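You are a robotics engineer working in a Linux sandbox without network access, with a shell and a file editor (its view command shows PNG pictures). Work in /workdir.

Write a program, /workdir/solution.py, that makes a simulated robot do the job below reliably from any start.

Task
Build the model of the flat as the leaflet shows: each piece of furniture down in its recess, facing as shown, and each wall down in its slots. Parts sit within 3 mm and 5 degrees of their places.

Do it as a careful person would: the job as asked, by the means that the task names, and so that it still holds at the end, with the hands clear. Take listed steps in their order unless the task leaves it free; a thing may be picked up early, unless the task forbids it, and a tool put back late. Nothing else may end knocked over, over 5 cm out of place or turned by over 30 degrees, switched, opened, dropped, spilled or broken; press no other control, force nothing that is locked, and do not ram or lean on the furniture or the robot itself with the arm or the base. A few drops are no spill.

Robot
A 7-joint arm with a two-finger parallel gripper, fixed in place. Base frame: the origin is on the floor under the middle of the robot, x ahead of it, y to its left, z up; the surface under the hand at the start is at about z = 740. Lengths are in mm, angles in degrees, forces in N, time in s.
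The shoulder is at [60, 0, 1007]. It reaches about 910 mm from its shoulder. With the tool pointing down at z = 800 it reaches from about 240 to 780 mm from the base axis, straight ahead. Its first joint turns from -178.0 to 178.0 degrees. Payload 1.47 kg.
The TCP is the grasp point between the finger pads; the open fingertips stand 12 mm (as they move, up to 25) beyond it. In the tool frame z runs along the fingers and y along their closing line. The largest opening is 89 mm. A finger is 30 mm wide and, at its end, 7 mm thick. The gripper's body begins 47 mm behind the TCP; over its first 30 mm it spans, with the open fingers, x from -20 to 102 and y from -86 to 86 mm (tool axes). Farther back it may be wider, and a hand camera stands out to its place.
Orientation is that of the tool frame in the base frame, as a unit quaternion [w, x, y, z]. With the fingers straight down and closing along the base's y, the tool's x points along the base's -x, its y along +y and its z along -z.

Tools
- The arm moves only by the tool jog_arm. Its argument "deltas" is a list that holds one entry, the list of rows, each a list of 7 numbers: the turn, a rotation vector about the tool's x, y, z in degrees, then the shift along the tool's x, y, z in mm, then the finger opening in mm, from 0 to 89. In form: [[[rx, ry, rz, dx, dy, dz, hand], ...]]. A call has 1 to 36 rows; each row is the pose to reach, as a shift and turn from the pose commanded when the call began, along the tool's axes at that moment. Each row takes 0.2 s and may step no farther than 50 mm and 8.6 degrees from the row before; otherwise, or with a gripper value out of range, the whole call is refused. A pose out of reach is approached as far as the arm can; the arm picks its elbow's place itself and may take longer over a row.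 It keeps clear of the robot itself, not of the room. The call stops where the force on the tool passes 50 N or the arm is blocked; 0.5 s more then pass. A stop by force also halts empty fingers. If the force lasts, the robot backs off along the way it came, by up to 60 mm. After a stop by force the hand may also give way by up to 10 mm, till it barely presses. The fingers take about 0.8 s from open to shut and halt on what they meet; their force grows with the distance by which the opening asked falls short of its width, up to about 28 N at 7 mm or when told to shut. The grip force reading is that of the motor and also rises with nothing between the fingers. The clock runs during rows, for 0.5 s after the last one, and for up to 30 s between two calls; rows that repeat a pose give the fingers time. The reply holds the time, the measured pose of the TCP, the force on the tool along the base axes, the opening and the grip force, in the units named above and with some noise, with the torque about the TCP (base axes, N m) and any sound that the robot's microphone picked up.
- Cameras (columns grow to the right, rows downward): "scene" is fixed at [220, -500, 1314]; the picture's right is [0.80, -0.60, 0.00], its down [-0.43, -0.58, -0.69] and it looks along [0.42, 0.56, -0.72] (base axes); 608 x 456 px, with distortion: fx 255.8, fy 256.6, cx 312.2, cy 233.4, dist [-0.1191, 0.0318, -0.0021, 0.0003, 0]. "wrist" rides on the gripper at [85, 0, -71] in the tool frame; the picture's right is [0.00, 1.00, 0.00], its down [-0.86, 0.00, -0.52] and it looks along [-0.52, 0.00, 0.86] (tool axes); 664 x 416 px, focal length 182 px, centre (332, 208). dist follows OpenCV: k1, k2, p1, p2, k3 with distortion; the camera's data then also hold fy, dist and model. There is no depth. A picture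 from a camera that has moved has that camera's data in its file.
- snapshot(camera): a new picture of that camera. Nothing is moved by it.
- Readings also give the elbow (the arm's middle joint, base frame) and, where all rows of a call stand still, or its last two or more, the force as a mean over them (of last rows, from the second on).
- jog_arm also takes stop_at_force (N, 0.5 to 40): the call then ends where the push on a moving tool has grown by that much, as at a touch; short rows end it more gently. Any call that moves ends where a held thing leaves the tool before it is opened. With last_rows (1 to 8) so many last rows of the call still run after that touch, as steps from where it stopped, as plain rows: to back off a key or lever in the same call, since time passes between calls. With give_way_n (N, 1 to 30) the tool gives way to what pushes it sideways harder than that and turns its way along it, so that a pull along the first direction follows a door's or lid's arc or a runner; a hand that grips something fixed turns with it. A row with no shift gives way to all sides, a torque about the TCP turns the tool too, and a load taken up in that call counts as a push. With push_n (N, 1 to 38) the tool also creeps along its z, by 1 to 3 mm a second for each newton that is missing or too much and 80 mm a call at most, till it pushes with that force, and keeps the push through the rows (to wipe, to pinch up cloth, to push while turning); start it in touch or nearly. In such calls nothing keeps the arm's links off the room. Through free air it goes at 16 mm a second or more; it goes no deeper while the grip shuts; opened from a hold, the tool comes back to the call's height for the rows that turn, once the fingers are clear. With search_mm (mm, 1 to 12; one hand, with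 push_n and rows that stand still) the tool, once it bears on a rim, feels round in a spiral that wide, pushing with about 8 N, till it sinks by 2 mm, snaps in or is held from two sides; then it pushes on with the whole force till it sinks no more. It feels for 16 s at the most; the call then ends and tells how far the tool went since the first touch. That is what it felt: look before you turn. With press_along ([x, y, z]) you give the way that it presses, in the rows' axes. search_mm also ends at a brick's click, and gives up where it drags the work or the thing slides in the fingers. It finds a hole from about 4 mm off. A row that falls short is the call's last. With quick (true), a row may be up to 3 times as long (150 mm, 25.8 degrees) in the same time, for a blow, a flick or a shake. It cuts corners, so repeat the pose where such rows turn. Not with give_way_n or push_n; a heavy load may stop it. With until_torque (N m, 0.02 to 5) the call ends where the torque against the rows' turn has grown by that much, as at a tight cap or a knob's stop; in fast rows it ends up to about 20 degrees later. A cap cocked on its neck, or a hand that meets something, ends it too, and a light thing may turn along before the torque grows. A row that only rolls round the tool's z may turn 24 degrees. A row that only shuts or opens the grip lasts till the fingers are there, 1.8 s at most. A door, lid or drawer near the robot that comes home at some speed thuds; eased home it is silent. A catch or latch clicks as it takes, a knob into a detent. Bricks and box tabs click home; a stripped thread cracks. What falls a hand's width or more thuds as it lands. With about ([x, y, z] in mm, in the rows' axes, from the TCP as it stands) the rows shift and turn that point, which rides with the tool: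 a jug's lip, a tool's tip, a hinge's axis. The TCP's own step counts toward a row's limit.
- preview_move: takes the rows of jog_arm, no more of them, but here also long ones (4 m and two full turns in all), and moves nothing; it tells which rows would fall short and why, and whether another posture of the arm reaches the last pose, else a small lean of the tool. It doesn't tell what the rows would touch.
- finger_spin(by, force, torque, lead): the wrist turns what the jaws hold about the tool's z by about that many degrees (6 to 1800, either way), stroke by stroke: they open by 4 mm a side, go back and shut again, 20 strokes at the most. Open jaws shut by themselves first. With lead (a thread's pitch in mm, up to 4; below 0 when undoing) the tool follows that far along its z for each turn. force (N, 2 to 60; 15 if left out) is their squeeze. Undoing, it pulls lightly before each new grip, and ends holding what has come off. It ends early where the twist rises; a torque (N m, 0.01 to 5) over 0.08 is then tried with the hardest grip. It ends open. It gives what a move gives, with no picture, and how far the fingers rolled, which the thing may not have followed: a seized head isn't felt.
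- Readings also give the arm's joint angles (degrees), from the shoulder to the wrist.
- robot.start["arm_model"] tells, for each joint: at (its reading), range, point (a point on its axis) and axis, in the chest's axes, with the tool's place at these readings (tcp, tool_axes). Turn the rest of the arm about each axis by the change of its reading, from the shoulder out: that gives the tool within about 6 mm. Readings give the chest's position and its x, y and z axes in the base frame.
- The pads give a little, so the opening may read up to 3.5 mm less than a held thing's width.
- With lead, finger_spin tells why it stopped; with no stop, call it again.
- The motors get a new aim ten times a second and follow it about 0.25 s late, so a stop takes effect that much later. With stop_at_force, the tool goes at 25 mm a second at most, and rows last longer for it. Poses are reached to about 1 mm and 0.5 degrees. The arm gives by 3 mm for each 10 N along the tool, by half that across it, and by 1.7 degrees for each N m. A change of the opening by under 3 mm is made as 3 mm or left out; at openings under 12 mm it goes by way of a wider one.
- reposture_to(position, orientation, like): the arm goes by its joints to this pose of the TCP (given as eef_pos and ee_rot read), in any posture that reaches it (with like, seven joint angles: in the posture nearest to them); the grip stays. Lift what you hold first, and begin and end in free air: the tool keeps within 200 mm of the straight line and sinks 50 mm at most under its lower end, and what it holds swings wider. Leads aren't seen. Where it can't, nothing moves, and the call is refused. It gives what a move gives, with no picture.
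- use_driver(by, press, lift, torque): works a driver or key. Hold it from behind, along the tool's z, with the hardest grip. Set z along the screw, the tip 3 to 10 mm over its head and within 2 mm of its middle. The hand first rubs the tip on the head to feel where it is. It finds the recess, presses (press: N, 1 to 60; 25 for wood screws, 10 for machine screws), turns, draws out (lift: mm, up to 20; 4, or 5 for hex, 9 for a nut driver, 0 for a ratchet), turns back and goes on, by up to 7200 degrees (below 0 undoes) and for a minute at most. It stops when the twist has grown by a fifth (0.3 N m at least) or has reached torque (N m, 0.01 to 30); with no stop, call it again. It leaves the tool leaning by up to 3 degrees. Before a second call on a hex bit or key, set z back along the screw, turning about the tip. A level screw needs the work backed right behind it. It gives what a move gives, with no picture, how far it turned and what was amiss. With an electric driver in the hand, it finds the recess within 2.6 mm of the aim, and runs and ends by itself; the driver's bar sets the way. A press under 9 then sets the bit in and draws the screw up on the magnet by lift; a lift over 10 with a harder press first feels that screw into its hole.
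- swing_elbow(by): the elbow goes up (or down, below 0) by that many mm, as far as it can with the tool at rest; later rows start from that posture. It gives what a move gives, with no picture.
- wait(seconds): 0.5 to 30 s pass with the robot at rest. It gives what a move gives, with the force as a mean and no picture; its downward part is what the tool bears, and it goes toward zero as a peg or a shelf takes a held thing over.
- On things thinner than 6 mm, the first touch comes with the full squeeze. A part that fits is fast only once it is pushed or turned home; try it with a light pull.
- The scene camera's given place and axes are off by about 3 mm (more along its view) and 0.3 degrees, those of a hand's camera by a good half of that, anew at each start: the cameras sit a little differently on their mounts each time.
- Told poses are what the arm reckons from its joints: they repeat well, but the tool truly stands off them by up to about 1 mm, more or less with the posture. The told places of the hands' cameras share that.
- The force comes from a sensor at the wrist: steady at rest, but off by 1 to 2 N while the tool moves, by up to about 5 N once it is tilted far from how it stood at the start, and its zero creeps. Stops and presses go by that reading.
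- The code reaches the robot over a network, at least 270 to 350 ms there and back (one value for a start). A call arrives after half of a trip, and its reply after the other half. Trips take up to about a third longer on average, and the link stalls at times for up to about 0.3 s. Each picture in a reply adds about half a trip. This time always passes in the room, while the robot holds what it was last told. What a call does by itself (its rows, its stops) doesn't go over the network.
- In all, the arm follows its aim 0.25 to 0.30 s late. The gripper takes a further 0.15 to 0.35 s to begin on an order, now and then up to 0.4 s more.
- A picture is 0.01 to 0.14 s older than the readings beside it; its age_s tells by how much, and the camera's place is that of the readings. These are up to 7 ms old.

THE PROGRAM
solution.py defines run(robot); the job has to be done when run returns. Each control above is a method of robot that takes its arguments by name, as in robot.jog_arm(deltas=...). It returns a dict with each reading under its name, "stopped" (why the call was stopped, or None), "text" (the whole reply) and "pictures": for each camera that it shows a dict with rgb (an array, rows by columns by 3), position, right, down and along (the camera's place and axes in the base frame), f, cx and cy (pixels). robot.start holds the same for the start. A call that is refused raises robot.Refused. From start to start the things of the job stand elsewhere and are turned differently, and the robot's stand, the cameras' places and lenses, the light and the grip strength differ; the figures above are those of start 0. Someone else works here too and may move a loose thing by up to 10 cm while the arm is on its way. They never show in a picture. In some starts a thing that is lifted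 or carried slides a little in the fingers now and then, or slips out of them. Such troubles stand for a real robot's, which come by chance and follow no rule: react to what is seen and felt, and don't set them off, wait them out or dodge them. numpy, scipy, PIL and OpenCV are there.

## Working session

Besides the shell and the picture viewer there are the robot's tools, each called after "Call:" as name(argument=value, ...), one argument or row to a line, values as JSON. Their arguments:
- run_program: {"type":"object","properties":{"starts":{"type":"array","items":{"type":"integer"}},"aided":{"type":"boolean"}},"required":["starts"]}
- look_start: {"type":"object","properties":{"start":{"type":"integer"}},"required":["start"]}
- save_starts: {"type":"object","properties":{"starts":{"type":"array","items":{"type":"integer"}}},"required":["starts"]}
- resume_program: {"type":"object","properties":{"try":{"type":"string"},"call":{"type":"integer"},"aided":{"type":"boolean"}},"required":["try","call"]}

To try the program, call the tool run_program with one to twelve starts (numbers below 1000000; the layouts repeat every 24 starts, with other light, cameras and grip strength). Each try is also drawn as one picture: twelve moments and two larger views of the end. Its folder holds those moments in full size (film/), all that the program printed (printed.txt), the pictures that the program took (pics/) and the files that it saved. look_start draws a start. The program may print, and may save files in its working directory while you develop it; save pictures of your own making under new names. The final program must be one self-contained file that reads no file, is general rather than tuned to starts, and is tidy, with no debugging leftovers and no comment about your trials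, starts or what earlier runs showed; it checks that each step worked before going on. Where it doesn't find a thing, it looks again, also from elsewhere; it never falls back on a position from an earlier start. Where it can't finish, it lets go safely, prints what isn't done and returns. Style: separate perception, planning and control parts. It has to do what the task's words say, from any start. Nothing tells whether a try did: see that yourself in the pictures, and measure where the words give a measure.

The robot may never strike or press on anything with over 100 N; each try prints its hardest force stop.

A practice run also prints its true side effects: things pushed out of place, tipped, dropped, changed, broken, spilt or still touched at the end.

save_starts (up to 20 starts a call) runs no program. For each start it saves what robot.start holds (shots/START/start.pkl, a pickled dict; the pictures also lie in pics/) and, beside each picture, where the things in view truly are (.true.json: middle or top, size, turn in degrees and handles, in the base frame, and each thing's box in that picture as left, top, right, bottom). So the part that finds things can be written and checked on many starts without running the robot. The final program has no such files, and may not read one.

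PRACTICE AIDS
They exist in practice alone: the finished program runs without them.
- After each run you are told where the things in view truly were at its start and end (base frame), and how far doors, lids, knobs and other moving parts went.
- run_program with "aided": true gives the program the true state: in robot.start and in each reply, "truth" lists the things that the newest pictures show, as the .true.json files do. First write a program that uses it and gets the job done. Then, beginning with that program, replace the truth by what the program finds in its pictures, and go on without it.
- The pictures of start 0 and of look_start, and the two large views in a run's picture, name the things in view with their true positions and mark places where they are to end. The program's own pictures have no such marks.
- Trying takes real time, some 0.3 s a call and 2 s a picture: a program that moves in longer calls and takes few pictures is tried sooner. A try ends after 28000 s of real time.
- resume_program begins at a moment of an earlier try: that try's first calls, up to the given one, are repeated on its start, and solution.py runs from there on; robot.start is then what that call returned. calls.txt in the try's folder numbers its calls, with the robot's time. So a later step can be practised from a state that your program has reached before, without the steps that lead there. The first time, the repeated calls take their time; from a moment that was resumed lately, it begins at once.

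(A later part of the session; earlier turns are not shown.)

```bash
cd /workdir; cat src/a_geometry.py src/b_kit.py src/b_parts.py src/b_zhand.py
```

```text
"""Builds the model flat: furniture into its recesses, then the walls into their slots.

Parts: geometry, the kit (what the leaflet shows), perception, planning, control, the job.
Lengths are in mm, angles in degrees, forces in N. Poses are 4 x 4 matrices.
"""
import itertools
from dataclasses import dataclass, field, replace

import cv2
import numpy as np
from scipy import ndimage
from scipy.optimize import least_squares, linear_sum_assignment
from scipy.spatial.transform import Rotation

# ======================================================================================
# Geometry
# ======================================================================================

UP = np.array([0.0, 0.0, 1.0])


def shift(x=0.0, y=0.0, z=0.0):
    pose = np.eye(4)
    pose[:3, 3] = x, y, z
    return pose


def turn(x=0.0, y=0.0, z=0.0):
    """The pose that turns by this rotation vector."""
    pose = np.eye(4)
    pose[:3, :3] = cv2.Rodrigues(np.radians([float(x), float(y), float(z)]))[0]
    return pose


def twist(step):
    """The pose for a rotation vector and a shift, given as six numbers."""
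    return shift(*step[3:]) @ turn(*step[:3])


def untwist(pose):
    return np.r_[Rotation.from_matrix(pose[:3, :3]).as_rotvec(degrees=True), pose[:3, 3]]


def inverse(pose):
    return np.linalg.inv(pose)


def carry(pose, points):
    return np.asarray(points, float) @ pose[:3, :3].T + pose[:3, 3]


def heading(pose):
    return float(np.degrees(np.arctan2(pose[1, 0], pose[0, 0])))


def lean(pose):
    """The angle between the pose's z axis and the vertical."""
    return float(np.degrees(np.arccos(np.clip(pose[2, 2], -1, 1))))


def level(pose, z=None):
    """The upright pose nearest to this one, if wanted at another height."""
    return shift(pose[0, 3], pose[1, 3], pose[2, 3] if z is None else z) @ turn(z=heading(pose))


def apart(a, b):
    """The distance and the angle between two poses."""
    step = untwist(inverse(a) @ b)
    return float(np.linalg.norm(step[3:])), float(np.linalg.norm(step[:3]))


def between(a, b, part):
    return a @ twist(untwist(inverse(a) @ b) * part)


def spun(shape, pose, yaw):
    """The shape's pose turned about the vertical through its middle."""
    middle = carry(pose, shape.hull.centres[0])
    return shift(*middle) @ turn(z=yaw) @ shift(*-middle) @ pose


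def resting(shape, way):
    """The shape turned in this way, with its middle over the origin and its underside at z = 0."""
    corners = carry(way, shape.hull.corners())
    return shift(*-corners.mean(0)[:2], -corners[:, 2].min()) @ way


def displacement(shape, a, b):
    """How far the shape's corners move at the most, from one pose to the other."""
    corners = shape.hull.corners()
    return float(np.linalg.norm(carry(a, corners) - carry(b, corners), axis=1).max())


def unit(vectors):
    return vectors / np.maximum(np.linalg.norm(vectors, axis=-1, keepdims=True), 1e-9)


def wrap(angle):
    return (angle + 180) % 360 - 180


def raised(pose, by):
    return shift(z=by) @ pose


def spread(low, high, step):
    """Evenly spaced numbers between two ends, about a step apart."""
    count = max(1, int(round((high - low) / step)))
    return low + (np.arange(count) + 0.5) * (high - low) / count


class Boxes:
    """A set of oriented boxes, for lines of sight and for clearances."""

    def __init__(self, axes=(), centres=(), halves=()):
        self.axes = np.reshape(axes, (-1, 3, 3)).astype(float)
        self.centres = np.reshape(centres, (-1, 3)).astype(float)
        self.halves = np.reshape(halves, (-1, 3)).astype(float)

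    @classmethod
    def spanning(cls, *spans):
        """Boxes along the axes, each given as x0, x1, y0, y1, z0, z1."""
        spans = np.reshape(spans, (-1, 3, 2)).astype(float)
        return cls([np.eye(3)] * len(spans), spans.mean(2), np.abs(np.diff(spans)[..., 0]) / 2)

    def __len__(self):
        return len(self.centres)

    def __add__(self, other):
        return Boxes(np.r_[self.axes, other.axes], np.r_[self.centres, other.centres],
                     np.r_[self.halves, other.halves])

    def at(self, pose):
        return Boxes(pose[:3, :3] @ self.axes, carry(pose, self.centres), self.halves)

    def grown(self, margin):
        return Boxes(self.axes, self.centres, np.maximum(self.halves + margin, 0.01))

    def corners(self):
        signs = np.array(list(itertools.product((-1, 1), repeat=3)))
        reach = np.einsum("bij,bkj->bki", self.axes, self.halves[:, None] * signs)
        return (self.centres[:, None] + reach).reshape(-1, 3)

    def hide(self, points, eye):
        """Which of the points can't be seen from the eye."""
        if not len(self) or not len(points):
            return np.zeros(len(points), bool)
        start = np.einsum("bi,bij->bj", eye - self.centres, self.axes)[:, None]
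        way = (points - eye) @ self.axes
        way = np.where(np.abs(way) < 1e-9, 1e-9, way)
        middle, reach = -start / way, self.halves[:, None] / np.abs(way)
        enter, leave = (middle - reach).max(2), (middle + reach).min(2)
        return ((enter < leave) & (leave > 0) & (enter < 1)).any(0)

    def gap(self, other, far=60.0):
        """The clearance to other boxes, at most `far`; below zero where they overlap."""
        if not len(self) or not len(other):
            return far
        offset = other.centres[None] - self.centres[:, None]
        radii = np.linalg.norm(self.halves, axis=1)[:, None] + np.linalg.norm(other.halves, axis=1)
        i, j = np.nonzero(np.linalg.norm(offset, axis=2) - radii < far)
        if not len(i):
            return far
        a, b = self.axes[i].transpose(0, 2, 1), other.axes[j].transpose(0, 2, 1)
        crossed = np.cross(a[:, :, None], b[:, None]).reshape(-1, 9, 3)
        ways = unit(np.concatenate([a, b, crossed], 1))
        extent = (np.abs(ways @ self.axes[i]) @ self.halves[i][..., None]
                  + np.abs(ways @ other.axes[j]) @ other.halves[j][..., None])[..., 0]
        gaps = np.abs(ways @ offset[i, j][..., None])[..., 0] - extent
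        gaps[np.linalg.norm(ways, axis=2) < 0.5] = -np.inf
        return float(min(far, gaps.max(1).min()))


# ======================================================================================
# The kit: the parts' shapes, and their places as the leaflet shows them
# ======================================================================================

class Shape:
    """A thing made of coloured blocks (colour, x0, x1, y0, y1, z0, z1), standing on z = 0.

    Its front looks along -y. `paint` lies flush in the blocks' faces. From these come the
    sample points on its edges and faces that pictures are compared with.
    """

    def __init__(self, blocks, paint=(), step=3.0):
        self.blocks = Boxes.spanning(*[block[1:] for block in blocks])
        corners = self.blocks.corners()
        self.low, self.high = corners.min(0), corners.max(0)
        self.size = self.high - self.low
        self.hull = Boxes.spanning(np.c_[self.low, self.high])
        self.colour_names = np.array([block[0] for block in [*blocks, *paint]] + [""])
        self.spans = np.reshape([block[1:] for block in [*blocks, *paint]], (-1, 3, 2))
        self.edge_points, self.edge_ways = self._sample_edges(step)
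        self.edge_light = np.zeros_like(self.edge_ways)
        self.face_points, self.face_normals, self.face_colours = self._sample_faces(step)

    def colour_at(self, points):
        inside = ((points[:, None] > self.spans[..., 0])
                  & (points[:, None] < self.spans[..., 1])).all(2)
        last = inside.shape[1] - 1 - inside[:, ::-1].argmax(1)
        return self.colour_names[np.where(inside[:, :len(self.blocks)].any(1), last, -1)]

    def _sample_edges(self, step):
        points, ways, axes = [], [], np.eye(3)
        for span, (a, b, c) in itertools.product(self.spans, [(0, 1, 2), (1, 2, 0), (2, 0, 1)]):
            if span[a, 1] - span[a, 0] < 4:
                continue
            for u, v in itertools.product(span[b], span[c]):
                line = np.outer(spread(span[a, 0] + 1, span[a, 1] - 1, min(step, np.ptp(span[a]) / 8)), axes[a])
                line += u * axes[b] + v * axes[c]
                around = np.array([self.colour_at(line + 0.1 * (i * axes[b] + j * axes[c]))
                                   for i in (-1, 1) for j in (-1, 1)]).T
                real = [list(row).count("") % 2 == 1 or ("" in row and len(set(row)) > 2)
                        for row in around]
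                points += list(line[real])
                ways += [axes[a]] * sum(real)
        points, first = np.unique(np.round(points, 2), axis=0, return_index=True)
        return points, np.array(ways)[first]

    def _sample_faces(self, step):
        points, normals = [], []
        for span, axis, side in itertools.product(self.spans[:len(self.blocks)], range(3), (0, 1)):
            ticks = [[span[k, side]] if k == axis else spread(*span[k], step) for k in range(3)]
            grid = np.array(list(itertools.product(*ticks)))
            normal = np.eye(3)[axis] * (2 * side - 1)
            bare = grid[self.colour_at(grid + 0.1 * normal) == ""]
            points += list(bare)
            normals += [normal] * len(bare)
        points, normals = np.array(points), np.array(normals)
        return points, normals, self.colour_at(points - 0.1 * normals)


RECESSES = [(-85, 103, 120, 24), (-105, 40, 80, 32), (15, 80, 24, 70), (62, 104, 38, 22),
            (122, 75, 46, 80), (119, -20, 52, 24), (10, -69, 34, 88), (-137, -75, 16, 70),
            (60, -105, 34, 20), (130, -82, 30, 66)]
ROUND_RECESS = (-65, -70, 14)
SLOTS = [(-153, 65.5, 5.7, 83), (-153, -71.5, 5.7, 71), (153, 0, 5.7, 200), (0, 123, 260, 5.7),
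         (-72.5, -123, 135, 5.7), (75, -123, 90, 5.7), (35, 76.5, 5.7, 61), (35, -57.5, 5.7, 99),
         (46, -40, 10, 5.7), (118, -40, 46, 5.7)]
PLATE_SIZE = (340, 280, 27.3)
FLOOR_SIZE = (312, 252)
PLAY = 0.4


class Plate:
    """The model's base. Its origin is the middle of its top, x to the right, y to the back."""

    def __init__(self):
        length, width, height = PLATE_SIZE
        self.blocks = self.hull = Boxes.spanning(
            (-length / 2, length / 2, -width / 2, width / 2, -height, 0))
        holes = np.concatenate([self._outline(*hole, PLAY) for hole in RECESSES + SLOTS] + [self._circle()])
        holes = holes[(np.abs(holes[:, 0] + holes[:, 1])[:, :2] < np.divide(FLOOR_SIZE, 2)).all(1)]
        floor, rim = self._outline(0, 0, *FLOOR_SIZE, 0), self._outline(0, 0, length, width, 0)
        floor = floor[self.brightness(*(floor[:, 0] - 3 * floor[:, 1]).T[:2]) > 0.5]
        self.edge_points, outward = np.concatenate([holes, floor, rim]).transpose(1, 0, 2)
        self.edge_ways = np.cross(UP, outward)
        self.edge_light = outward * np.repeat([1, -1, 0], [len(holes), len(floor), len(rim)])[:, None]

    @staticmethod
    def _outline(x, y, length, width, more):
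        """Points on a rectangle, each with the way out of it."""
        samples = []
        for axis, sign in itertools.product((0, 1), (-1, 1)):
            outward, along = np.eye(3)[axis] * sign, np.eye(3)[1 - axis]
            across, reach = (length, width)[axis] / 2 + more, (width, length)[axis] / 2 - 1.5
            samples += [([x, y, 0] + outward * across + along * place, outward) for place in spread(-reach, reach, 4)]
        return np.array(samples)

    @staticmethod
    def _circle():
        x, y, radius = ROUND_RECESS
        angles = spread(0, 2 * np.pi, 0.3)
        outward = np.c_[np.cos(angles), np.sin(angles), 0 * angles]
        return np.stack([[x, y, 0] + outward * (radius + PLAY), outward], 1)

    @staticmethod
    def brightness(x, y):
        """How light the empty plate is at these places, from 0 to 1."""
        floor = (np.abs(x) < FLOOR_SIZE[0] / 2) & (np.abs(y) < FLOOR_SIZE[1] / 2)
        light = np.where(floor, np.where(x < 35, 1.0, np.where(y > -40, 0.8, 0.6)), 0.3)
        for cx, cy, length, width in RECESSES + SLOTS:
            light[(np.abs(x - cx) < length / 2) & (np.abs(y - cy) < width / 2)] = 0.1
        light[np.hypot(x - ROUND_RECESS[0], y - ROUND_RECESS[1]) < ROUND_RECESS[2]] = 0.1
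        return light


PLATE = Plate()


class Drum(Shape):
    """An upright cylinder with a top of another colour."""

    def __init__(self, radius, height, side, top, step=3.0):
        super().__init__([(top, -radius, radius, -radius, radius, 0, height)])
        stave = Boxes.spanning((-0.96 * radius, 0.96 * radius, -radius / 4, radius / 4, 0, height))
        self.blocks = sum((stave.at(turn(z=yaw)) for yaw in range(0, 180, 30)), Boxes())
        angles = spread(0, 2 * np.pi, step / radius)
        ring = np.c_[np.cos(angles), np.sin(angles), 0 * angles]
        self.edge_points = np.r_[radius * ring + height * UP, (radius - 0.4) * ring + 0.5 * UP]
        self.edge_ways = np.cross(UP, np.r_[ring, ring])
        self.edge_light = np.zeros_like(self.edge_ways)
        lid = self.face_points[self.face_normals[:, 2] > 0]
        lid = lid[np.hypot(lid[:, 0], lid[:, 1]) < radius - 1]
        levels = spread(0, height - 2, step)
        self.face_points = np.concatenate([lid] + [radius * ring + z * UP for z in levels])
        self.face_normals = np.concatenate([[UP] * len(lid)] + [ring] * len(levels))
        self.face_colours = np.array([top] * len(lid) + [side] * len(ring) * len(levels))


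def cabinet(colour, length, depth, height, worktop=0.0, more=(), paint=()):
    x, y = length / 2, depth / 2
    blocks = [(colour, -x, x, -y, y, 0, height - worktop)]
    if worktop:
        blocks.append(("white", -x, x, -y, y, height - worktop, height))
    return Shape([*blocks, *more], paint)


def wall(length, tabs, door=None, windows=()):
    """A wall from its tabs (x0, x1), its door (x0, x1) and its windows (x0, x1, z0, z1)."""
    end = length / 2
    spans = [(-end, end, TAB, 100)] if door is None else [
        (-end, door[0], TAB, 100), (*door, 91, 100), (door[1], end, TAB, 100)]
    spans += [(*tab, 0, TAB) for tab in tabs]
    paint = [("pane", x0, x1, -3, 3, z0, z1) for x0, x1, z0, z1 in windows]
    return Shape([("white", x0, x1, -3, 3, z0, z1) for x0, x1, z0, z1 in spans],
                 paint + [("slate", -end, end, -3, 3, 99.5, 100)], step=4.0)


@dataclass(eq=False)
class Part:
    """A part of the kit, and where it belongs on the plate."""
    name: str
    shape: Shape
    place: tuple
    turns: tuple = (0,)
    handles: tuple = ()
    is_wall: bool = False

    @property
    def depth(self):
        """How far it stands in the plate."""
        return TAB if self.is_wall else RECESS_DEPTH

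    @property
    def is_round(self):
        return isinstance(self.shape, Drum)

    def seats(self):
        """The poses on the plate in which it faces as shown."""
        x, y, yaw = self.place
        return [shift(x, y, -self.depth) @ turn(z=yaw + more) for more in self.turns]


TAB = 12.0
RECESS_DEPTH = 6.3
PARTS = [
    Part("kitchen counter", cabinet("blue", 120, 24, 41.4, 2, paint=[
        ("black", -45, -19, -9, 9, 41, 41.4), ("black", -40, -20, -12, -11, 13, 32)]), (-85, 103, 0)),
    Part("kitchen island", cabinet("blue", 80, 32, 41.4, 2, paint=[
        ("grey", 8, 28, -12, 4, 41, 41.4)]), (-105, 40, 180)),
    Part("tv unit", cabinet("pale", 70, 16, 24, more=[("black", -21, 21, 1.3, 3.7, 26, 50)]),
         (-137, -75, 90)),
    Part("coffee table", Drum(14, 23, "yellow", "white"), (-65, -70, 0), tuple(range(0, 360, 15))),
    Part("sofa", cabinet("navy", 88, 34, 22, more=[
        ("navy", -43.5, 43.5, 9, 17, 22, 34), ("navy", -43.5, -36.5, -17, 9, 22, 29.5),
        ("navy", 36.5, 43.5, -17, 9, 22, 29.5)]), (10, -69, -90)),
    Part("desk", cabinet("orange", 38, 22, 34.5, more=[("black", -11, 11, 4, 6.5, 35, 50)]),
         (62, 104, 0)),
    Part("washstand", cabinet("green", 34, 20, 39.4, 2, paint=[("grey", -9, 9, -6, 6, 39, 39.4)]),
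         (60, -105, 180), handles=((-8.5, 31), (8.5, 31))),
    Part("bathtub", Shape([
        ("white", -33, 33, -15, 15, 0, 14), ("white", -33, 33, -15, -11, 14, 28),
        ("white", -33, 33, 11, 15, 14, 28), ("white", -33, -29, -11, 11, 14, 28),
        ("white", 29, 33, -11, 11, 14, 28)], [("teal", -29.5, 29.5, -11.5, 11.5, 13, 27.5)]),
         (130, -82, 90), (0, 180)),
    Part("bed", cabinet("oak", 46, 80, 20, more=[
        ("oak", -23, 23, 37, 40, 20, 40), ("grey", -21.5, 21.5, -38.5, 20.5, 20, 27),
        ("white", -21.5, 21.5, 20.5, 35, 20, 26)]), (122, 75, 0)),
    Part("wardrobe", cabinet("brown", 52, 24, 82), (119, -20, 180), handles=((-13, 46.5), (13, 46.5))),
    Part("larder", cabinet("blue", 70, 24, 86), (15, 80, -90),
         handles=((-23.3, 46), (0, 46), (23.3, 46))),
    Part("long inner wall", wall(238, [(-107, -8), (46, 107)], door=(2, 36)), (35, 0, 90), is_wall=True),
    Part("short inner wall", wall(110, [(-53, -43), (1, 47)], door=(-39, -7)), (94, -40, 0), is_wall=True),
    Part("side wall", wall(238, [(-100, 100)], windows=[(-24, 24, 58, 86)]), (153, 0, 90), (0, 180),
         is_wall=True),
    Part("entrance wall", wall(238, [(-107, -36), (24, 107)], door=(-28, 16)), (-153, 0, 90), is_wall=True),
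    Part("balcony wall", wall(312, [(-140, -5), (30, 120)], windows=[(-136, 15, 22, 90)]), (0, -123, 0),
         is_wall=True),
    Part("back wall", wall(312, [(-130, 130)], windows=[(-106, -54, 58, 90), (54, 106, 58, 90)]),
         (0, 123, 0), (0, 180), is_wall=True),
]
FURNITURE = [part for part in PARTS if not part.is_wall]
WALLS = [part for part in PARTS if part.is_wall]
RACK_LIFT = 8.0
RACK_ROWS = [(110, 100), (238, 60), (238, 20), (238, -20), (312, -60), (312, -100)]
RACK = Boxes.spanning((-128, 128, -105, 105, -RACK_LIFT, 32 - RACK_LIFT))
LEAFLET = Shape([("white", -210, 210, 2, 6, 5, 305)], step=12.0)
LEAFLET_LEAN = turn(x=-30)
LEAFLET_BULK = (Boxes.spanning((-212, 212, -2, 30, -4, 310)).at(LEAFLET_LEAN)
                + Boxes.spanning((-212, 212, 75, 170, 0, 130)))


# ======================================================================================
# The hand's shape
# ======================================================================================

WIDEST = 89.0
CAMERA = shift(85, 0, -70) @ turn(y=-31.13) @ turn(z=90)


def tip_reach(opening):
    """How far the fingertips stand beyond the TCP."""
    return float(np.interp(opening, [0, 6, 16, 24, 34, 46, 55, 70, 89],
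                           [24.1, 24.6, 25.1, 25.1, 24.5, 23.2, 21.8, 18.5, 12.2]))


def finger_boxes(opening):
    tip, inner = tip_reach(opening), opening / 2
    spans = []
    for side in (-1, 1):
        for half, near, far, low, high in [(15.5, 0, 7, 0, 40), (8.5, 7, 11.5, 9, 40),
                                           (13, 1, 19, 38, 66), (9, 17, 34, 43, 72),
                                           (9, 32, 50, 52, 92)]:
            spans.append((-half, half, side * (inner + near), side * (inner + far),
                          tip - high, tip - low))
    return Boxes.spanning(*spans)


PALM = Boxes.spanning((-26, 35, -52, 52, -100, -46.5))
HAND_BODY = PALM + Boxes.spanning((-40, 40, -52, 52, -190, -85), (-62, -30, -22, 22, -128, -83),
                                  (35, 80, -10, 10, -128, -78), (76, 112, -18, 18, -102, -58),
                                  (-55, 55, -55, 55, -300, -190))


def hand_boxes(opening):
    return finger_boxes(opening) + HAND_BODY


def hand_outline(opening):
    """What of the hand stands in the wrist camera's way, with room for the mount's play."""
    return (finger_boxes(opening) + PALM).grown(np.array([2.5, 2.0, 2.5]))
```

```bash
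cd /workdir; cat src/c_vision.py src/d_finding.py src/d_scene.py
```

```text
# ======================================================================================
# Perception: pictures, and poses from edges
# ======================================================================================

class View:
    """A picture with its camera. A wrist picture also knows the hand that stands in it."""

    def __init__(self, picture):
        self.rgb = np.asarray(picture["rgb"], np.uint8)
        self.light = (self.rgb / np.float32(255)) ** 2.2
        self.told = shift(*picture["position"])
        axes = np.array([picture["right"], picture["down"], picture["along"]], float).T
        self.told[:3, :3] = Rotation.from_matrix(axes).as_matrix()
        self.pose = self.told
        self.focal = np.array([picture["f"], picture.get("fy", picture["f"])], float)
        self.centre = np.array([picture["cx"], picture["cy"]], float) - 0.5
        self.distortion = np.array(picture.get("dist", np.zeros(5)), float)
        self.tool, self.hand, self.tones = None, Boxes(), None

    def put_on_hand(self, opening, mount):
        self.tool, self.pose = self.told @ inverse(CAMERA), self.told @ mount
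        self.hand = hand_outline(opening).at(self.tool)

    @property
    def eye(self):
        return self.pose[:3, 3]

    def project(self, points):
        """The pixels of these points; far outside the picture for those behind the camera."""
        local = (points - self.eye) @ self.pose[:3, :3]
        ahead = local[..., 2] > 0.3 * np.linalg.norm(local, axis=-1)
        flat = local[..., :2] / np.where(ahead, local[..., 2], 1e9)[..., None]
        if self.distortion.any():
            k1, k2, p1, p2, k3 = self.distortion
            x, y = flat[..., 0], flat[..., 1]
            r2 = x * x + y * y
            gain = 1 + r2 * (k1 + r2 * (k2 + r2 * k3))
            flat = np.stack([x * gain + 2 * p1 * x * y + p2 * (r2 + 2 * x * x),
                             y * gain + 2 * p2 * x * y + p1 * (r2 + 2 * y * y)], -1)
        return np.where(ahead[..., None], flat * self.focal + self.centre, -1e4)

    def frames(self, pixels, margin=2):
        size = np.array(self.rgb.shape[1::-1])
        return ((pixels > margin) & (pixels < size - 1 - margin)).all(-1)

    def sees(self, points, screens):
        """Which points lie in the picture, hidden neither by the screens nor by the hand."""
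        seen = self.frames(self.project(points))
        seen[seen] = ~(screens + self.hand).hide(points[seen], self.eye)
        return seen

    def free(self):
        """1 for the pixels that the hand leaves free, else 0."""
        height, width = self.rgb.shape[:2]
        pixels = np.stack(np.meshgrid(spread(0, width, 8), spread(0, height, 8)), -1)
        rays = np.concatenate([(pixels - self.centre) / self.focal, np.ones_like(pixels[..., :1])], -1)
        hidden = self.hand.hide(carry(self.pose, 500 * rays.reshape(-1, 3)), self.eye)
        return cv2.resize(np.float32(~hidden).reshape(rays.shape[:2]), (width, height))


def read_pixels(image, pixels):
    """The image's values at these pixels, in between them too."""
    pixels = np.asarray(pixels, np.float32)
    if pixels.ndim == 2:
        return read_pixels(image, pixels[:, None])[:, 0]
    return cv2.remap(image, pixels[..., 0], pixels[..., 1], cv2.INTER_LINEAR,
                     borderMode=cv2.BORDER_REPLICATE)


@dataclass
class Fit:
    """A pose that was fitted to edges: how many were in view and what share of them agree."""
    pose: np.ndarray
    count: int = 0
    share: float = 0.0


def find_edges(view, shape, pose, screens, window):
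    """Looks across each visible edge of the shape for the edge in the picture.

    Gives the edge points, the pixel normals, the pixels found and their weights.
    """
    points = carry(pose, shape.edge_points)
    seen = view.sees(points, screens + shape.blocks.grown(-0.05).at(pose))
    points, axes = points[seen], pose[:3, :3].T
    pixels = view.project(points)
    along = view.project(points + 0.1 * shape.edge_ways[seen] @ axes) - pixels
    stretch = np.linalg.norm(along, axis=1) / 0.1
    along = unit(along)
    normals = along[:, ::-1] * [1, -1]
    if not len(points):
        return points, normals, pixels, np.zeros(0)
    offsets = np.arange(-2 * window - 4, 2 * window + 5) / 2
    lines = pixels[:, None] + offsets[:, None] * normals[:, None]
    profile = sum(read_pixels(view.light, lines + k * along[:, None]) for k in (-1, 0, 1)) / 3
    slope = 2 * ndimage.gaussian_filter1d(profile, 1.0, axis=1, order=1, mode="nearest")
    lighter = view.project(points + 0.1 * shape.edge_light[seen] @ axes) - pixels
    sign = np.sign((lighter * normals).sum(1))[:, None]
    strength = np.where(sign == 0, np.sqrt((slope ** 2).mean(2)), sign * slope.mean(2))
    inner = strength[:, 1:-1]
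    peaks = (inner >= strength[:, :-2]) & (inner > strength[:, 2:]) & (inner > 0)
    peaks &= np.abs(offsets[1:-1]) <= window
    contrast = np.abs(strength) * 116 / (profile.mean(2) + 0.003) ** 0.55
    appeal = peaks * np.sqrt(contrast[:, 1:-1]) * np.exp(-0.5 * (offsets[1:-1] / window) ** 2)
    best, rows = appeal.argmax(1) + 1, np.arange(len(points))
    before, top, after = (strength[rows, best + k] for k in (-1, 0, 1))
    found = offsets[best] + 0.25 * (before - after) / np.minimum(before - 2 * top + after, -1e-9)
    weights = peaks.any(1) * np.minimum(1, stretch / 0.8) / (1 + 36 / (contrast[rows, best] ** 2 + 1e-3))
    return shape.edge_points[seen], normals, pixels + found[:, None] * normals, weights


def fit_pose(shape, pose, views, slack, screens=Boxes(), windows=(5, 3, 2, 1.5), frame=None):
    """Moves the shape until its edges lie on those in the pictures.

    `slack` tells how far it may be expected to turn about and shift along the axes of `frame`,
    which is its own unless given.
    """
    frame = pose if frame is None else frame
    about = inverse(pose) @ frame
    stiffness = 1 / np.maximum(slack, 1e-3) ** 2
    nudges = [about @ twist(step) @ inverse(about) for step in 0.01 * np.eye(6)]
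    for window in windows:
        found = [find_edges(view, shape, pose, screens, window) for view in views]
        weights = np.concatenate([edges[3] for edges in found])
        if len(weights) < 6:
            return Fit(pose)

        def misses(trial):
            return np.concatenate([((view.project(carry(trial, points)) - pixels) * normals).sum(1)
                                   for view, (points, normals, pixels, _) in zip(views, found)])

        for _ in range(3):
            miss = misses(pose)
            slopes = np.array([misses(pose @ nudge) - miss for nudge in nudges]).T / 0.01
            trust = weights / (1 + (miss / (0.3 * window)) ** 2) ** 2
            normal = slopes.T @ (slopes * trust[:, None]) + np.diag(stiffness)
            pull = slopes.T @ (trust * miss) + stiffness * untwist(inverse(frame) @ pose @ about)
            pose = pose @ about @ twist(-np.linalg.solve(normal, pull)) @ inverse(about)
    agree = (np.abs(misses(pose)) < 0.8) & (weights > 0.15)
    return Fit(twist(untwist(pose)), len(weights), float(agree.mean()))


def find_plate(view, height):
    """The plate's rough pose and how well it matches, from its pattern of recesses."""
    cell, half = 5.0, 46
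    xs, ys = np.arange(-400, 1100, cell), np.arange(-1000, 1000, cell)
    pixels = view.project(np.stack([*np.meshgrid(xs, ys), np.full((len(ys), len(xs)), height)], -1))
    grey = cv2.GaussianBlur(view.rgb.mean(2).astype(np.float32), (0, 0), 0.8)
    ground = np.where(view.frames(pixels), read_pixels(grey, pixels), np.float32(grey.mean()))
    fine = np.arange(-half * cell, half * cell + 1)
    pattern = cv2.GaussianBlur(PLATE.brightness(*np.meshgrid(fine, fine)), (0, 0), cell / 2)
    x, y = np.meshgrid(fine[::int(cell)], fine[::int(cell)])
    best = (-1.0, None)
    for yaw in range(0, 360, 3):
        local = np.stack([x, y], -1) @ turn(z=yaw)[:2, :2]
        mask = (np.abs(local) < np.divide(PLATE_SIZE[:2], 2)).all(2).astype(np.float32)
        kernel = read_pixels(pattern, local + half * cell)
        kernel = (kernel - kernel[mask > 0].mean()) * mask
        energy = cv2.filter2D(ground ** 2, -1, mask) - cv2.filter2D(ground, -1, mask) ** 2 / mask.sum()
        match = (cv2.filter2D(ground, -1, kernel / np.linalg.norm(kernel))
                 / np.sqrt(np.maximum(energy, 0) + 25 * mask.sum()))
        row, column = np.unravel_index(match.argmax(), match.shape)
        if match[row, column] > best[0]:
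            best = (float(match[row, column]), shift(xs[column], ys[row], height) @ turn(z=yaw))
    return best


def calibrate_mount(views, sightings, height=None):
    """How the wrist camera truly sits on its mount, and the plate's pose.

    Each sighting is the plate's pose in the frame of that view's camera; `height` is that of
    the plate's top where it has been felt.
    """
    first = level(views[0].told @ sightings[0])

    def unpack(numbers):
        return twist(numbers[:6]), first @ shift(*numbers[6:9]) @ turn(z=numbers[9])

    def misses(numbers):
        mount, plate = unpack(numbers)
        rows = [untwist(inverse(plate) @ view.told @ mount @ sighting) / np.repeat([0.06, 0.4], 3)
                for view, sighting in zip(views, sightings)]
        rows.append(numbers[:6] / np.repeat([0.25, 2.0], 3))
        rows.append([0.0 if height is None else (plate[2, 3] - height) / 0.3])
        return np.concatenate(rows)

    return unpack(least_squares(misses, np.zeros(10), loss="soft_l1").x)


# ======================================================================================
# Perception: finding things by their colours
# ======================================================================================

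# A tone is log(red / green), log(blue / green) and log(brightness), counted from the table's.
PALETTE = {
    "table": ((0.0, 0.0, 0.0), (0.08, 0.08, 0.8)),
    "white": ((0.4, 0.23, 1.6), (0.1, 0.1, 0.45)),
    "pale": ((0.4, 0.22, 1.0), (0.1, 0.1, 0.45)),
    "grey": ((0.44, 0.38, -0.1), (0.1, 0.12, 0.5)),
    "slate": ((0.38, 0.29, -1.0), (0.13, 0.13, 0.5)),
    "black": ((0.42, 0.28, -2.2), (0.2, 0.2, 0.9)),
    "blue": ((0.05, 0.6, 0.9), (0.13, 0.11, 0.5)),
    "pane": ((0.0, 0.38, 0.8), (0.11, 0.1, 0.6)),
    "teal": ((-0.65, 0.5, -0.4), (0.3, 0.12, 0.8)),
    "navy": ((-0.2, 1.6, -1.5), (0.3, 0.4, 0.7)),
    "green": ((-1.0, -0.3, -1.2), (0.4, 0.17, 0.7)),
    "yellow": ((0.42, -1.3, -0.5), (0.15, 0.6, 0.7)),
    "oak": ((0.85, -0.7, 0.0), (0.15, 0.4, 0.8)),
    "brown": ((1.17, -0.53, -1.1), (0.18, 0.28, 0.6)),
    "orange": ((1.9, -1.05, -0.6), (0.25, 0.3, 0.6)),
}
CELL = 3.0


def tones_of(light):
    logs = np.log(light + 0.004)
    return np.stack([logs[..., 0] - logs[..., 1], logs[..., 2] - logs[..., 1], logs.mean(-1)], -1)


def table_tone(view, plate):
    """The table's tone, taken from all round the plate."""
    x, y = np.meshgrid(spread(-230, 230, 6), spread(-200, 200, 6))
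    around = (np.abs(x) > PLATE_SIZE[0] / 2 + 10) | (np.abs(y) > PLATE_SIZE[1] / 2 + 10)
    points = carry(plate, np.c_[x[around], y[around], np.full(around.sum(), -PLATE_SIZE[2])])
    points = points[view.sees(points, PLATE.hull.at(plate))]
    return np.median(tones_of(read_pixels(view.light, view.project(points))), axis=0)


def balance(view, reference):
    """Gives the view its tones. Returns the table's tone in it, or the old one without table."""
    tones = tones_of(view.light)
    table = tones[::3, ::3][np.abs(tones[::3, ::3, :2] - reference[:2]).max(2) < 0.12]
    own = np.median(table, axis=0) if len(table) > 600 else reference
    view.tones = tones - own.astype(np.float32)
    return np.r_[reference[:2], own[2]]


def likeness(tones, colour, shaded=False):
    """How well these tones go with the colour, from 0 to 1. Shade dims by much or little."""
    mean, width = np.array(PALETTE[colour], np.float32)
    if shaded:
        mean[2], width[2] = mean[2] - 1.2, 1.3
    miss = (tones - mean) / width
    if colour in ("slate", "black"):
        miss[..., 2] = np.maximum(miss[..., 2], 0)
    return 1 / (1 + (miss ** 2).sum(-1) ** 2 / 50)


def colour_match(shape, pose, views, screens):
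    """How well the shape's faces have their colours, and how many pixels tell."""
    points = carry(pose, shape.face_points)
    normals = shape.face_normals @ pose[:3, :3].T
    screens = screens + shape.blocks.grown(-0.05).at(pose)
    total = pixels = 0.0
    for view in views:
        rays = view.eye - points
        area = (rays * normals).sum(1) / np.linalg.norm(rays, axis=1) ** 3 * (3 * view.focal[0]) ** 2
        seen = area > 0
        seen[seen] = view.sees(points[seen], screens)
        if not seen.any():
            continue
        tones, area = read_pixels(view.tones, view.project(points[seen])), area[seen]
        colours, shaded = shape.face_colours[seen], normals[seen, 2] < 0.5
        for colour, side in set(zip(colours, shaded)):
            these = (colours == colour) & (shaded == side)
            total += likeness(tones[these], colour, side) @ area[these]
        pixels += area.sum()
    return total / max(pixels, 1e-6), pixels


class Ground:
    """What several views show on level planes over a piece of the table."""

    def __init__(self, views, frame, area, screens):
        self.views, self.frame, self.screens, self.planes = views, frame, screens, {}
        self.xs, self.ys = np.arange(*area[:2], CELL), np.arange(*area[2:], CELL)

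    def _plane(self, height):
        if height not in self.planes:
            x, y = np.meshgrid(self.xs, self.ys)
            points = carry(self.frame, np.stack([x, y, np.full_like(x, height)], -1))
            coarse = cv2.resize(points, None, fx=0.25, fy=0.25, interpolation=cv2.INTER_AREA)
            self.planes = {height: []}
            for view in self.views:
                rays = view.eye - coarse
                weight = rays[..., 2] ** 2 / np.linalg.norm(rays / 100, axis=2) ** 5 / 1e4
                weight *= view.sees(coarse.reshape(-1, 3), self.screens).reshape(weight.shape)
                weight = cv2.erode(cv2.resize(weight.astype(np.float32), x.shape[::-1]), np.ones((3, 3)))
                tones = read_pixels(view.tones, view.project(points))
                self.planes[height].append((tones, 1 - likeness(tones, "table"), weight))
        return self.planes[height]

    def map(self, colour, height):
        """How much of this colour the views see at each place of a plane."""
        plane = self._plane(height)
        total = sum(likeness(tones, colour) * covered * weight for tones, covered, weight in plane)
        return total / (sum(weight for _, _, weight in plane) + 1e-3)

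    def pose(self, row, column, height, yaw):
        return self.frame @ shift(self.xs[column], self.ys[row], height) @ turn(z=yaw)


def top_layers(shape, rest):
    """The resting shape from above: for each height and colour a mask, at 1 mm a pixel.

    The rim round the chief layer counts against it.
    """
    points = carry(rest, shape.face_points)
    bare = (shape.face_normals @ rest[2, :3] > 0.5)
    bare[bare] = ~shape.blocks.grown(-0.05).at(rest).hide(points[bare], 1e5 * UP)
    points, colours = points[bare], shape.face_colours[bare]
    half = int(CELL * np.ceil((np.hypot(*points[:, :2].T).max() + 10) / CELL))
    layers, heights = {}, np.round(points[:, 2] / 4) * 4
    for height, colour in sorted(set(zip(heights, colours))):
        mask = np.zeros((2 * half + 1,) * 2, np.float32)
        x, y = np.round(points[(heights == height) & (colours == colour), :2] + half).astype(int).T
        mask[y, x] = 1
        layers[height, colour] = cv2.dilate(mask, np.ones((3, 3)))
    whole = sum(layers.values())
    inner, outer = (cv2.dilate(whole, cv2.getStructuringElement(cv2.MORPH_ELLIPSE, (size, size))) > 0
                    for size in (5, 15))
    chief = max(layers, key=lambda key: layers[key].sum())
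    layers = {key: mask / whole.sum() for key, mask in layers.items()}
    layers[chief] -= 0.6 * (outer & ~inner) / np.float32((outer & ~inner).sum())
    return layers, half


def search(shape, rest, ground, floor, solids, count):
    """The likeliest poses, clear of the solids, of a shape that rests in this way on a floor."""
    layers, half = top_layers(shape, rest)
    maps = {key: ground.map(key[1], floor + key[0]) for key in layers}
    size, yaws = int(2 * half / CELL) + 1, spread(0, 360, min(15, 300 / half))
    best = np.full((len(ground.ys), len(ground.xs)), -1.0, np.float32)
    best_yaw = np.zeros_like(best)
    for yaw in yaws:
        warp = cv2.getRotationMatrix2D((half, half), -yaw, 1 / CELL)
        warp[:, 2] += half / CELL - half
        match = sum(cv2.filter2D(maps[key], -1, CELL ** 2 * cv2.warpAffine(
            cv2.blur(mask, (3, 3)), warp, (size, size)), borderType=cv2.BORDER_REPLICATE)
            for key, mask in layers.items())
        best_yaw[match > best] = yaw
        best = np.maximum(best, match)
    poses, (x, y) = [], np.meshgrid(ground.xs, ground.ys)
    best[(x < TABLE_AREA[0] + 8) | (x > TABLE_AREA[1] - 8) | (y < TABLE_AREA[2] + 8)] = -1
    for _ in range(5 * count):
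        row, column = np.unravel_index(best.argmax(), best.shape)
        if best[row, column] < 0.1 or len(poses) == count:
            break
        local = np.stack([x - x[row, column], y - y[row, column]], -1) @ turn(z=best_yaw[row, column])[:2, :2]
        best[(np.abs(local) < np.abs(rest[:2, :3]) @ shape.size / 2 + 8).all(2)] = -1
        pose = ground.pose(row, column, floor, best_yaw[row, column]) @ rest
        if shape.hull.at(pose).gap(solids, 1) > -5:
            poses.append(pose)
    return poses


@dataclass
class Sighting:
    """Where a part seems to be, how well its edges and colours agree, and how much shows."""
    pose: np.ndarray
    edges: float
    colours: float
    pixels: float

    @property
    def score(self):
        return (self.edges + self.colours) / 2


RESTING, NEARLY, PROPPED = (0.01, 0.01, 5, 5, 5, 0.3), (1, 1, 5, 5, 5, 1), (5, 5, 5, 5, 5, 5)


def examine(shape, pose, views, screens, slack=RESTING, windows=(4, 3, 2, 1.5)):
    """Fits a shape near this pose, and tells how well it goes with the pictures."""
    fit = fit_pose(shape, pose, views, slack, screens, windows, shift(*carry(pose, shape.hull.centres[0])))
    return Sighting(fit.pose, fit.share, *colour_match(shape, fit.pose, views, screens))


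def find_leaflet(views, plate):
    """The pose of the leaflet's foot, from where its paper ends and the table begins."""
    x, z = spread(-205, 205, 16), spread(5, 130, 16)
    foot, sides = np.c_[x, 0 * x, 0 * x], np.r_[np.c_[0 * z + 210, 0 * z, z], np.c_[0 * z - 210, 0 * z, z]]
    outward = np.sign(sides) * [7, 0, 0]
    paper = carry(LEAFLET_LEAN, np.r_[foot + 7 * UP, sides - outward])
    table = np.r_[foot - [0, 7, 0], carry(LEAFLET_LEAN, sides + outward)]
    points, signs = np.r_[paper, table], np.repeat([-1, 1], len(paper))
    places = np.array(list(itertools.product(np.arange(-300, 301, 8), np.arange(150, 400, 6), [-PLATE_SIZE[2]])))
    greens = [likeness(view.tones, "table") * view.free() for view in views]
    best = (-np.inf, None)
    for yaw in np.arange(-30, 31, 2):
        trial = carry(plate, places[:, None] + carry(turn(z=yaw), points))
        match = sum(read_pixels(np.pad(green, 1), view.project(trial) + 1) @ signs
                    for view, green in zip(views, greens))
        if match.max() > best[0]:
            best = (match.max(), plate @ shift(*places[match.argmax()]) @ turn(z=yaw))
    return best[1]


# ======================================================================================
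# Perception: what is known of the table
# ======================================================================================

TABLE_AREA = (-630, 630, -215, 485)
WHOLE_TABLE = (-660, 660, -260, 480)
TABLE_TOP = -PLATE_SIZE[2]
ROOM = Boxes.spanning((*TABLE_AREA, TABLE_TOP - 40, TABLE_TOP), (-900, 900, 490, 600, -100, 900),
                      (690, 800, -900, 600, -100, 900))


@dataclass
class Scene:
    """Where things are. The table's frame is where the plate stood at first.

    A part is loose (with its pose), seated (with its pose on the plate), lost (with the pose
    in which it was last seen), in the hand, or not seen yet.
    """
    table: np.ndarray
    plate: np.ndarray
    leaflet: np.ndarray = None
    rack: np.ndarray = None
    loose: dict = field(default_factory=dict)
    seated: dict = field(default_factory=dict)
    lost: dict = field(default_factory=dict)
    racked: dict = field(default_factory=dict)
    surveyed: bool = False

    def poses(self):
        return {**self.loose, **{part: self.plate @ seat for part, seat in self.seated.items()}}

    def note(self, part, pose):
        """The part lies loose in this pose."""
        self.forget(part)
        self.loose[part] = pose

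    def lose(self, part, pose):
        self.forget(part)
        self.lost[part] = pose

    def forget(self, part):
        for known in (self.loose, self.seated, self.lost):
            known.pop(part, None)

    def on_table(self, part, pose):
        """Whether the part rests squarely on the table in this pose."""
        underside = carry(inverse(self.table) @ pose, part.shape.hull.corners())[:, 2].min()
        return abs(underside - TABLE_TOP) < 3 and np.abs(pose[2, :3]).max() > 0.999

    def parts(self, *without):
        return sum((part.shape.blocks.at(pose) for part, pose in self.poses().items()
                    if part not in without), Boxes())

    def stands(self):
        return sum((boxes.at(pose) for boxes, pose in [(LEAFLET_BULK, self.leaflet), (RACK, self.rack)]
                    if pose is not None), Boxes())

    def floors(self):
        return ROOM.at(self.table) + PLATE.hull.at(self.plate)

    def screens(self, *without):
        """What may hide a thing from a camera."""
        return self.parts(*without) + self.stands() + PLATE.hull.grown(-0.05).at(self.plate)

    def obstacles(self):
        lost = [part.shape.blocks.at(pose) for part, pose in self.lost.items()]
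        return sum(lost, self.parts() + self.stands() + self.floors())

    def unsure(self):
        """Where things may stand that haven't been seen yet, or have been moved since."""
        if not self.surveyed:
            return (Boxes.spanning((*TABLE_AREA, TABLE_TOP, TABLE_TOP + 110)).at(self.table)
                    + LEAFLET_BULK.grown(15).at(self.leaflet))
        floor = self.table[2, 3] + TABLE_TOP
        return Boxes.spanning(*[np.c_[pose[:2, 3] - 110, pose[:2, 3] + 110].ravel().tolist()
                                + [floor, floor + part.shape.size[2] - 12]
                                for part, pose in {**self.loose, **self.lost}.items() if not part.is_wall])
```

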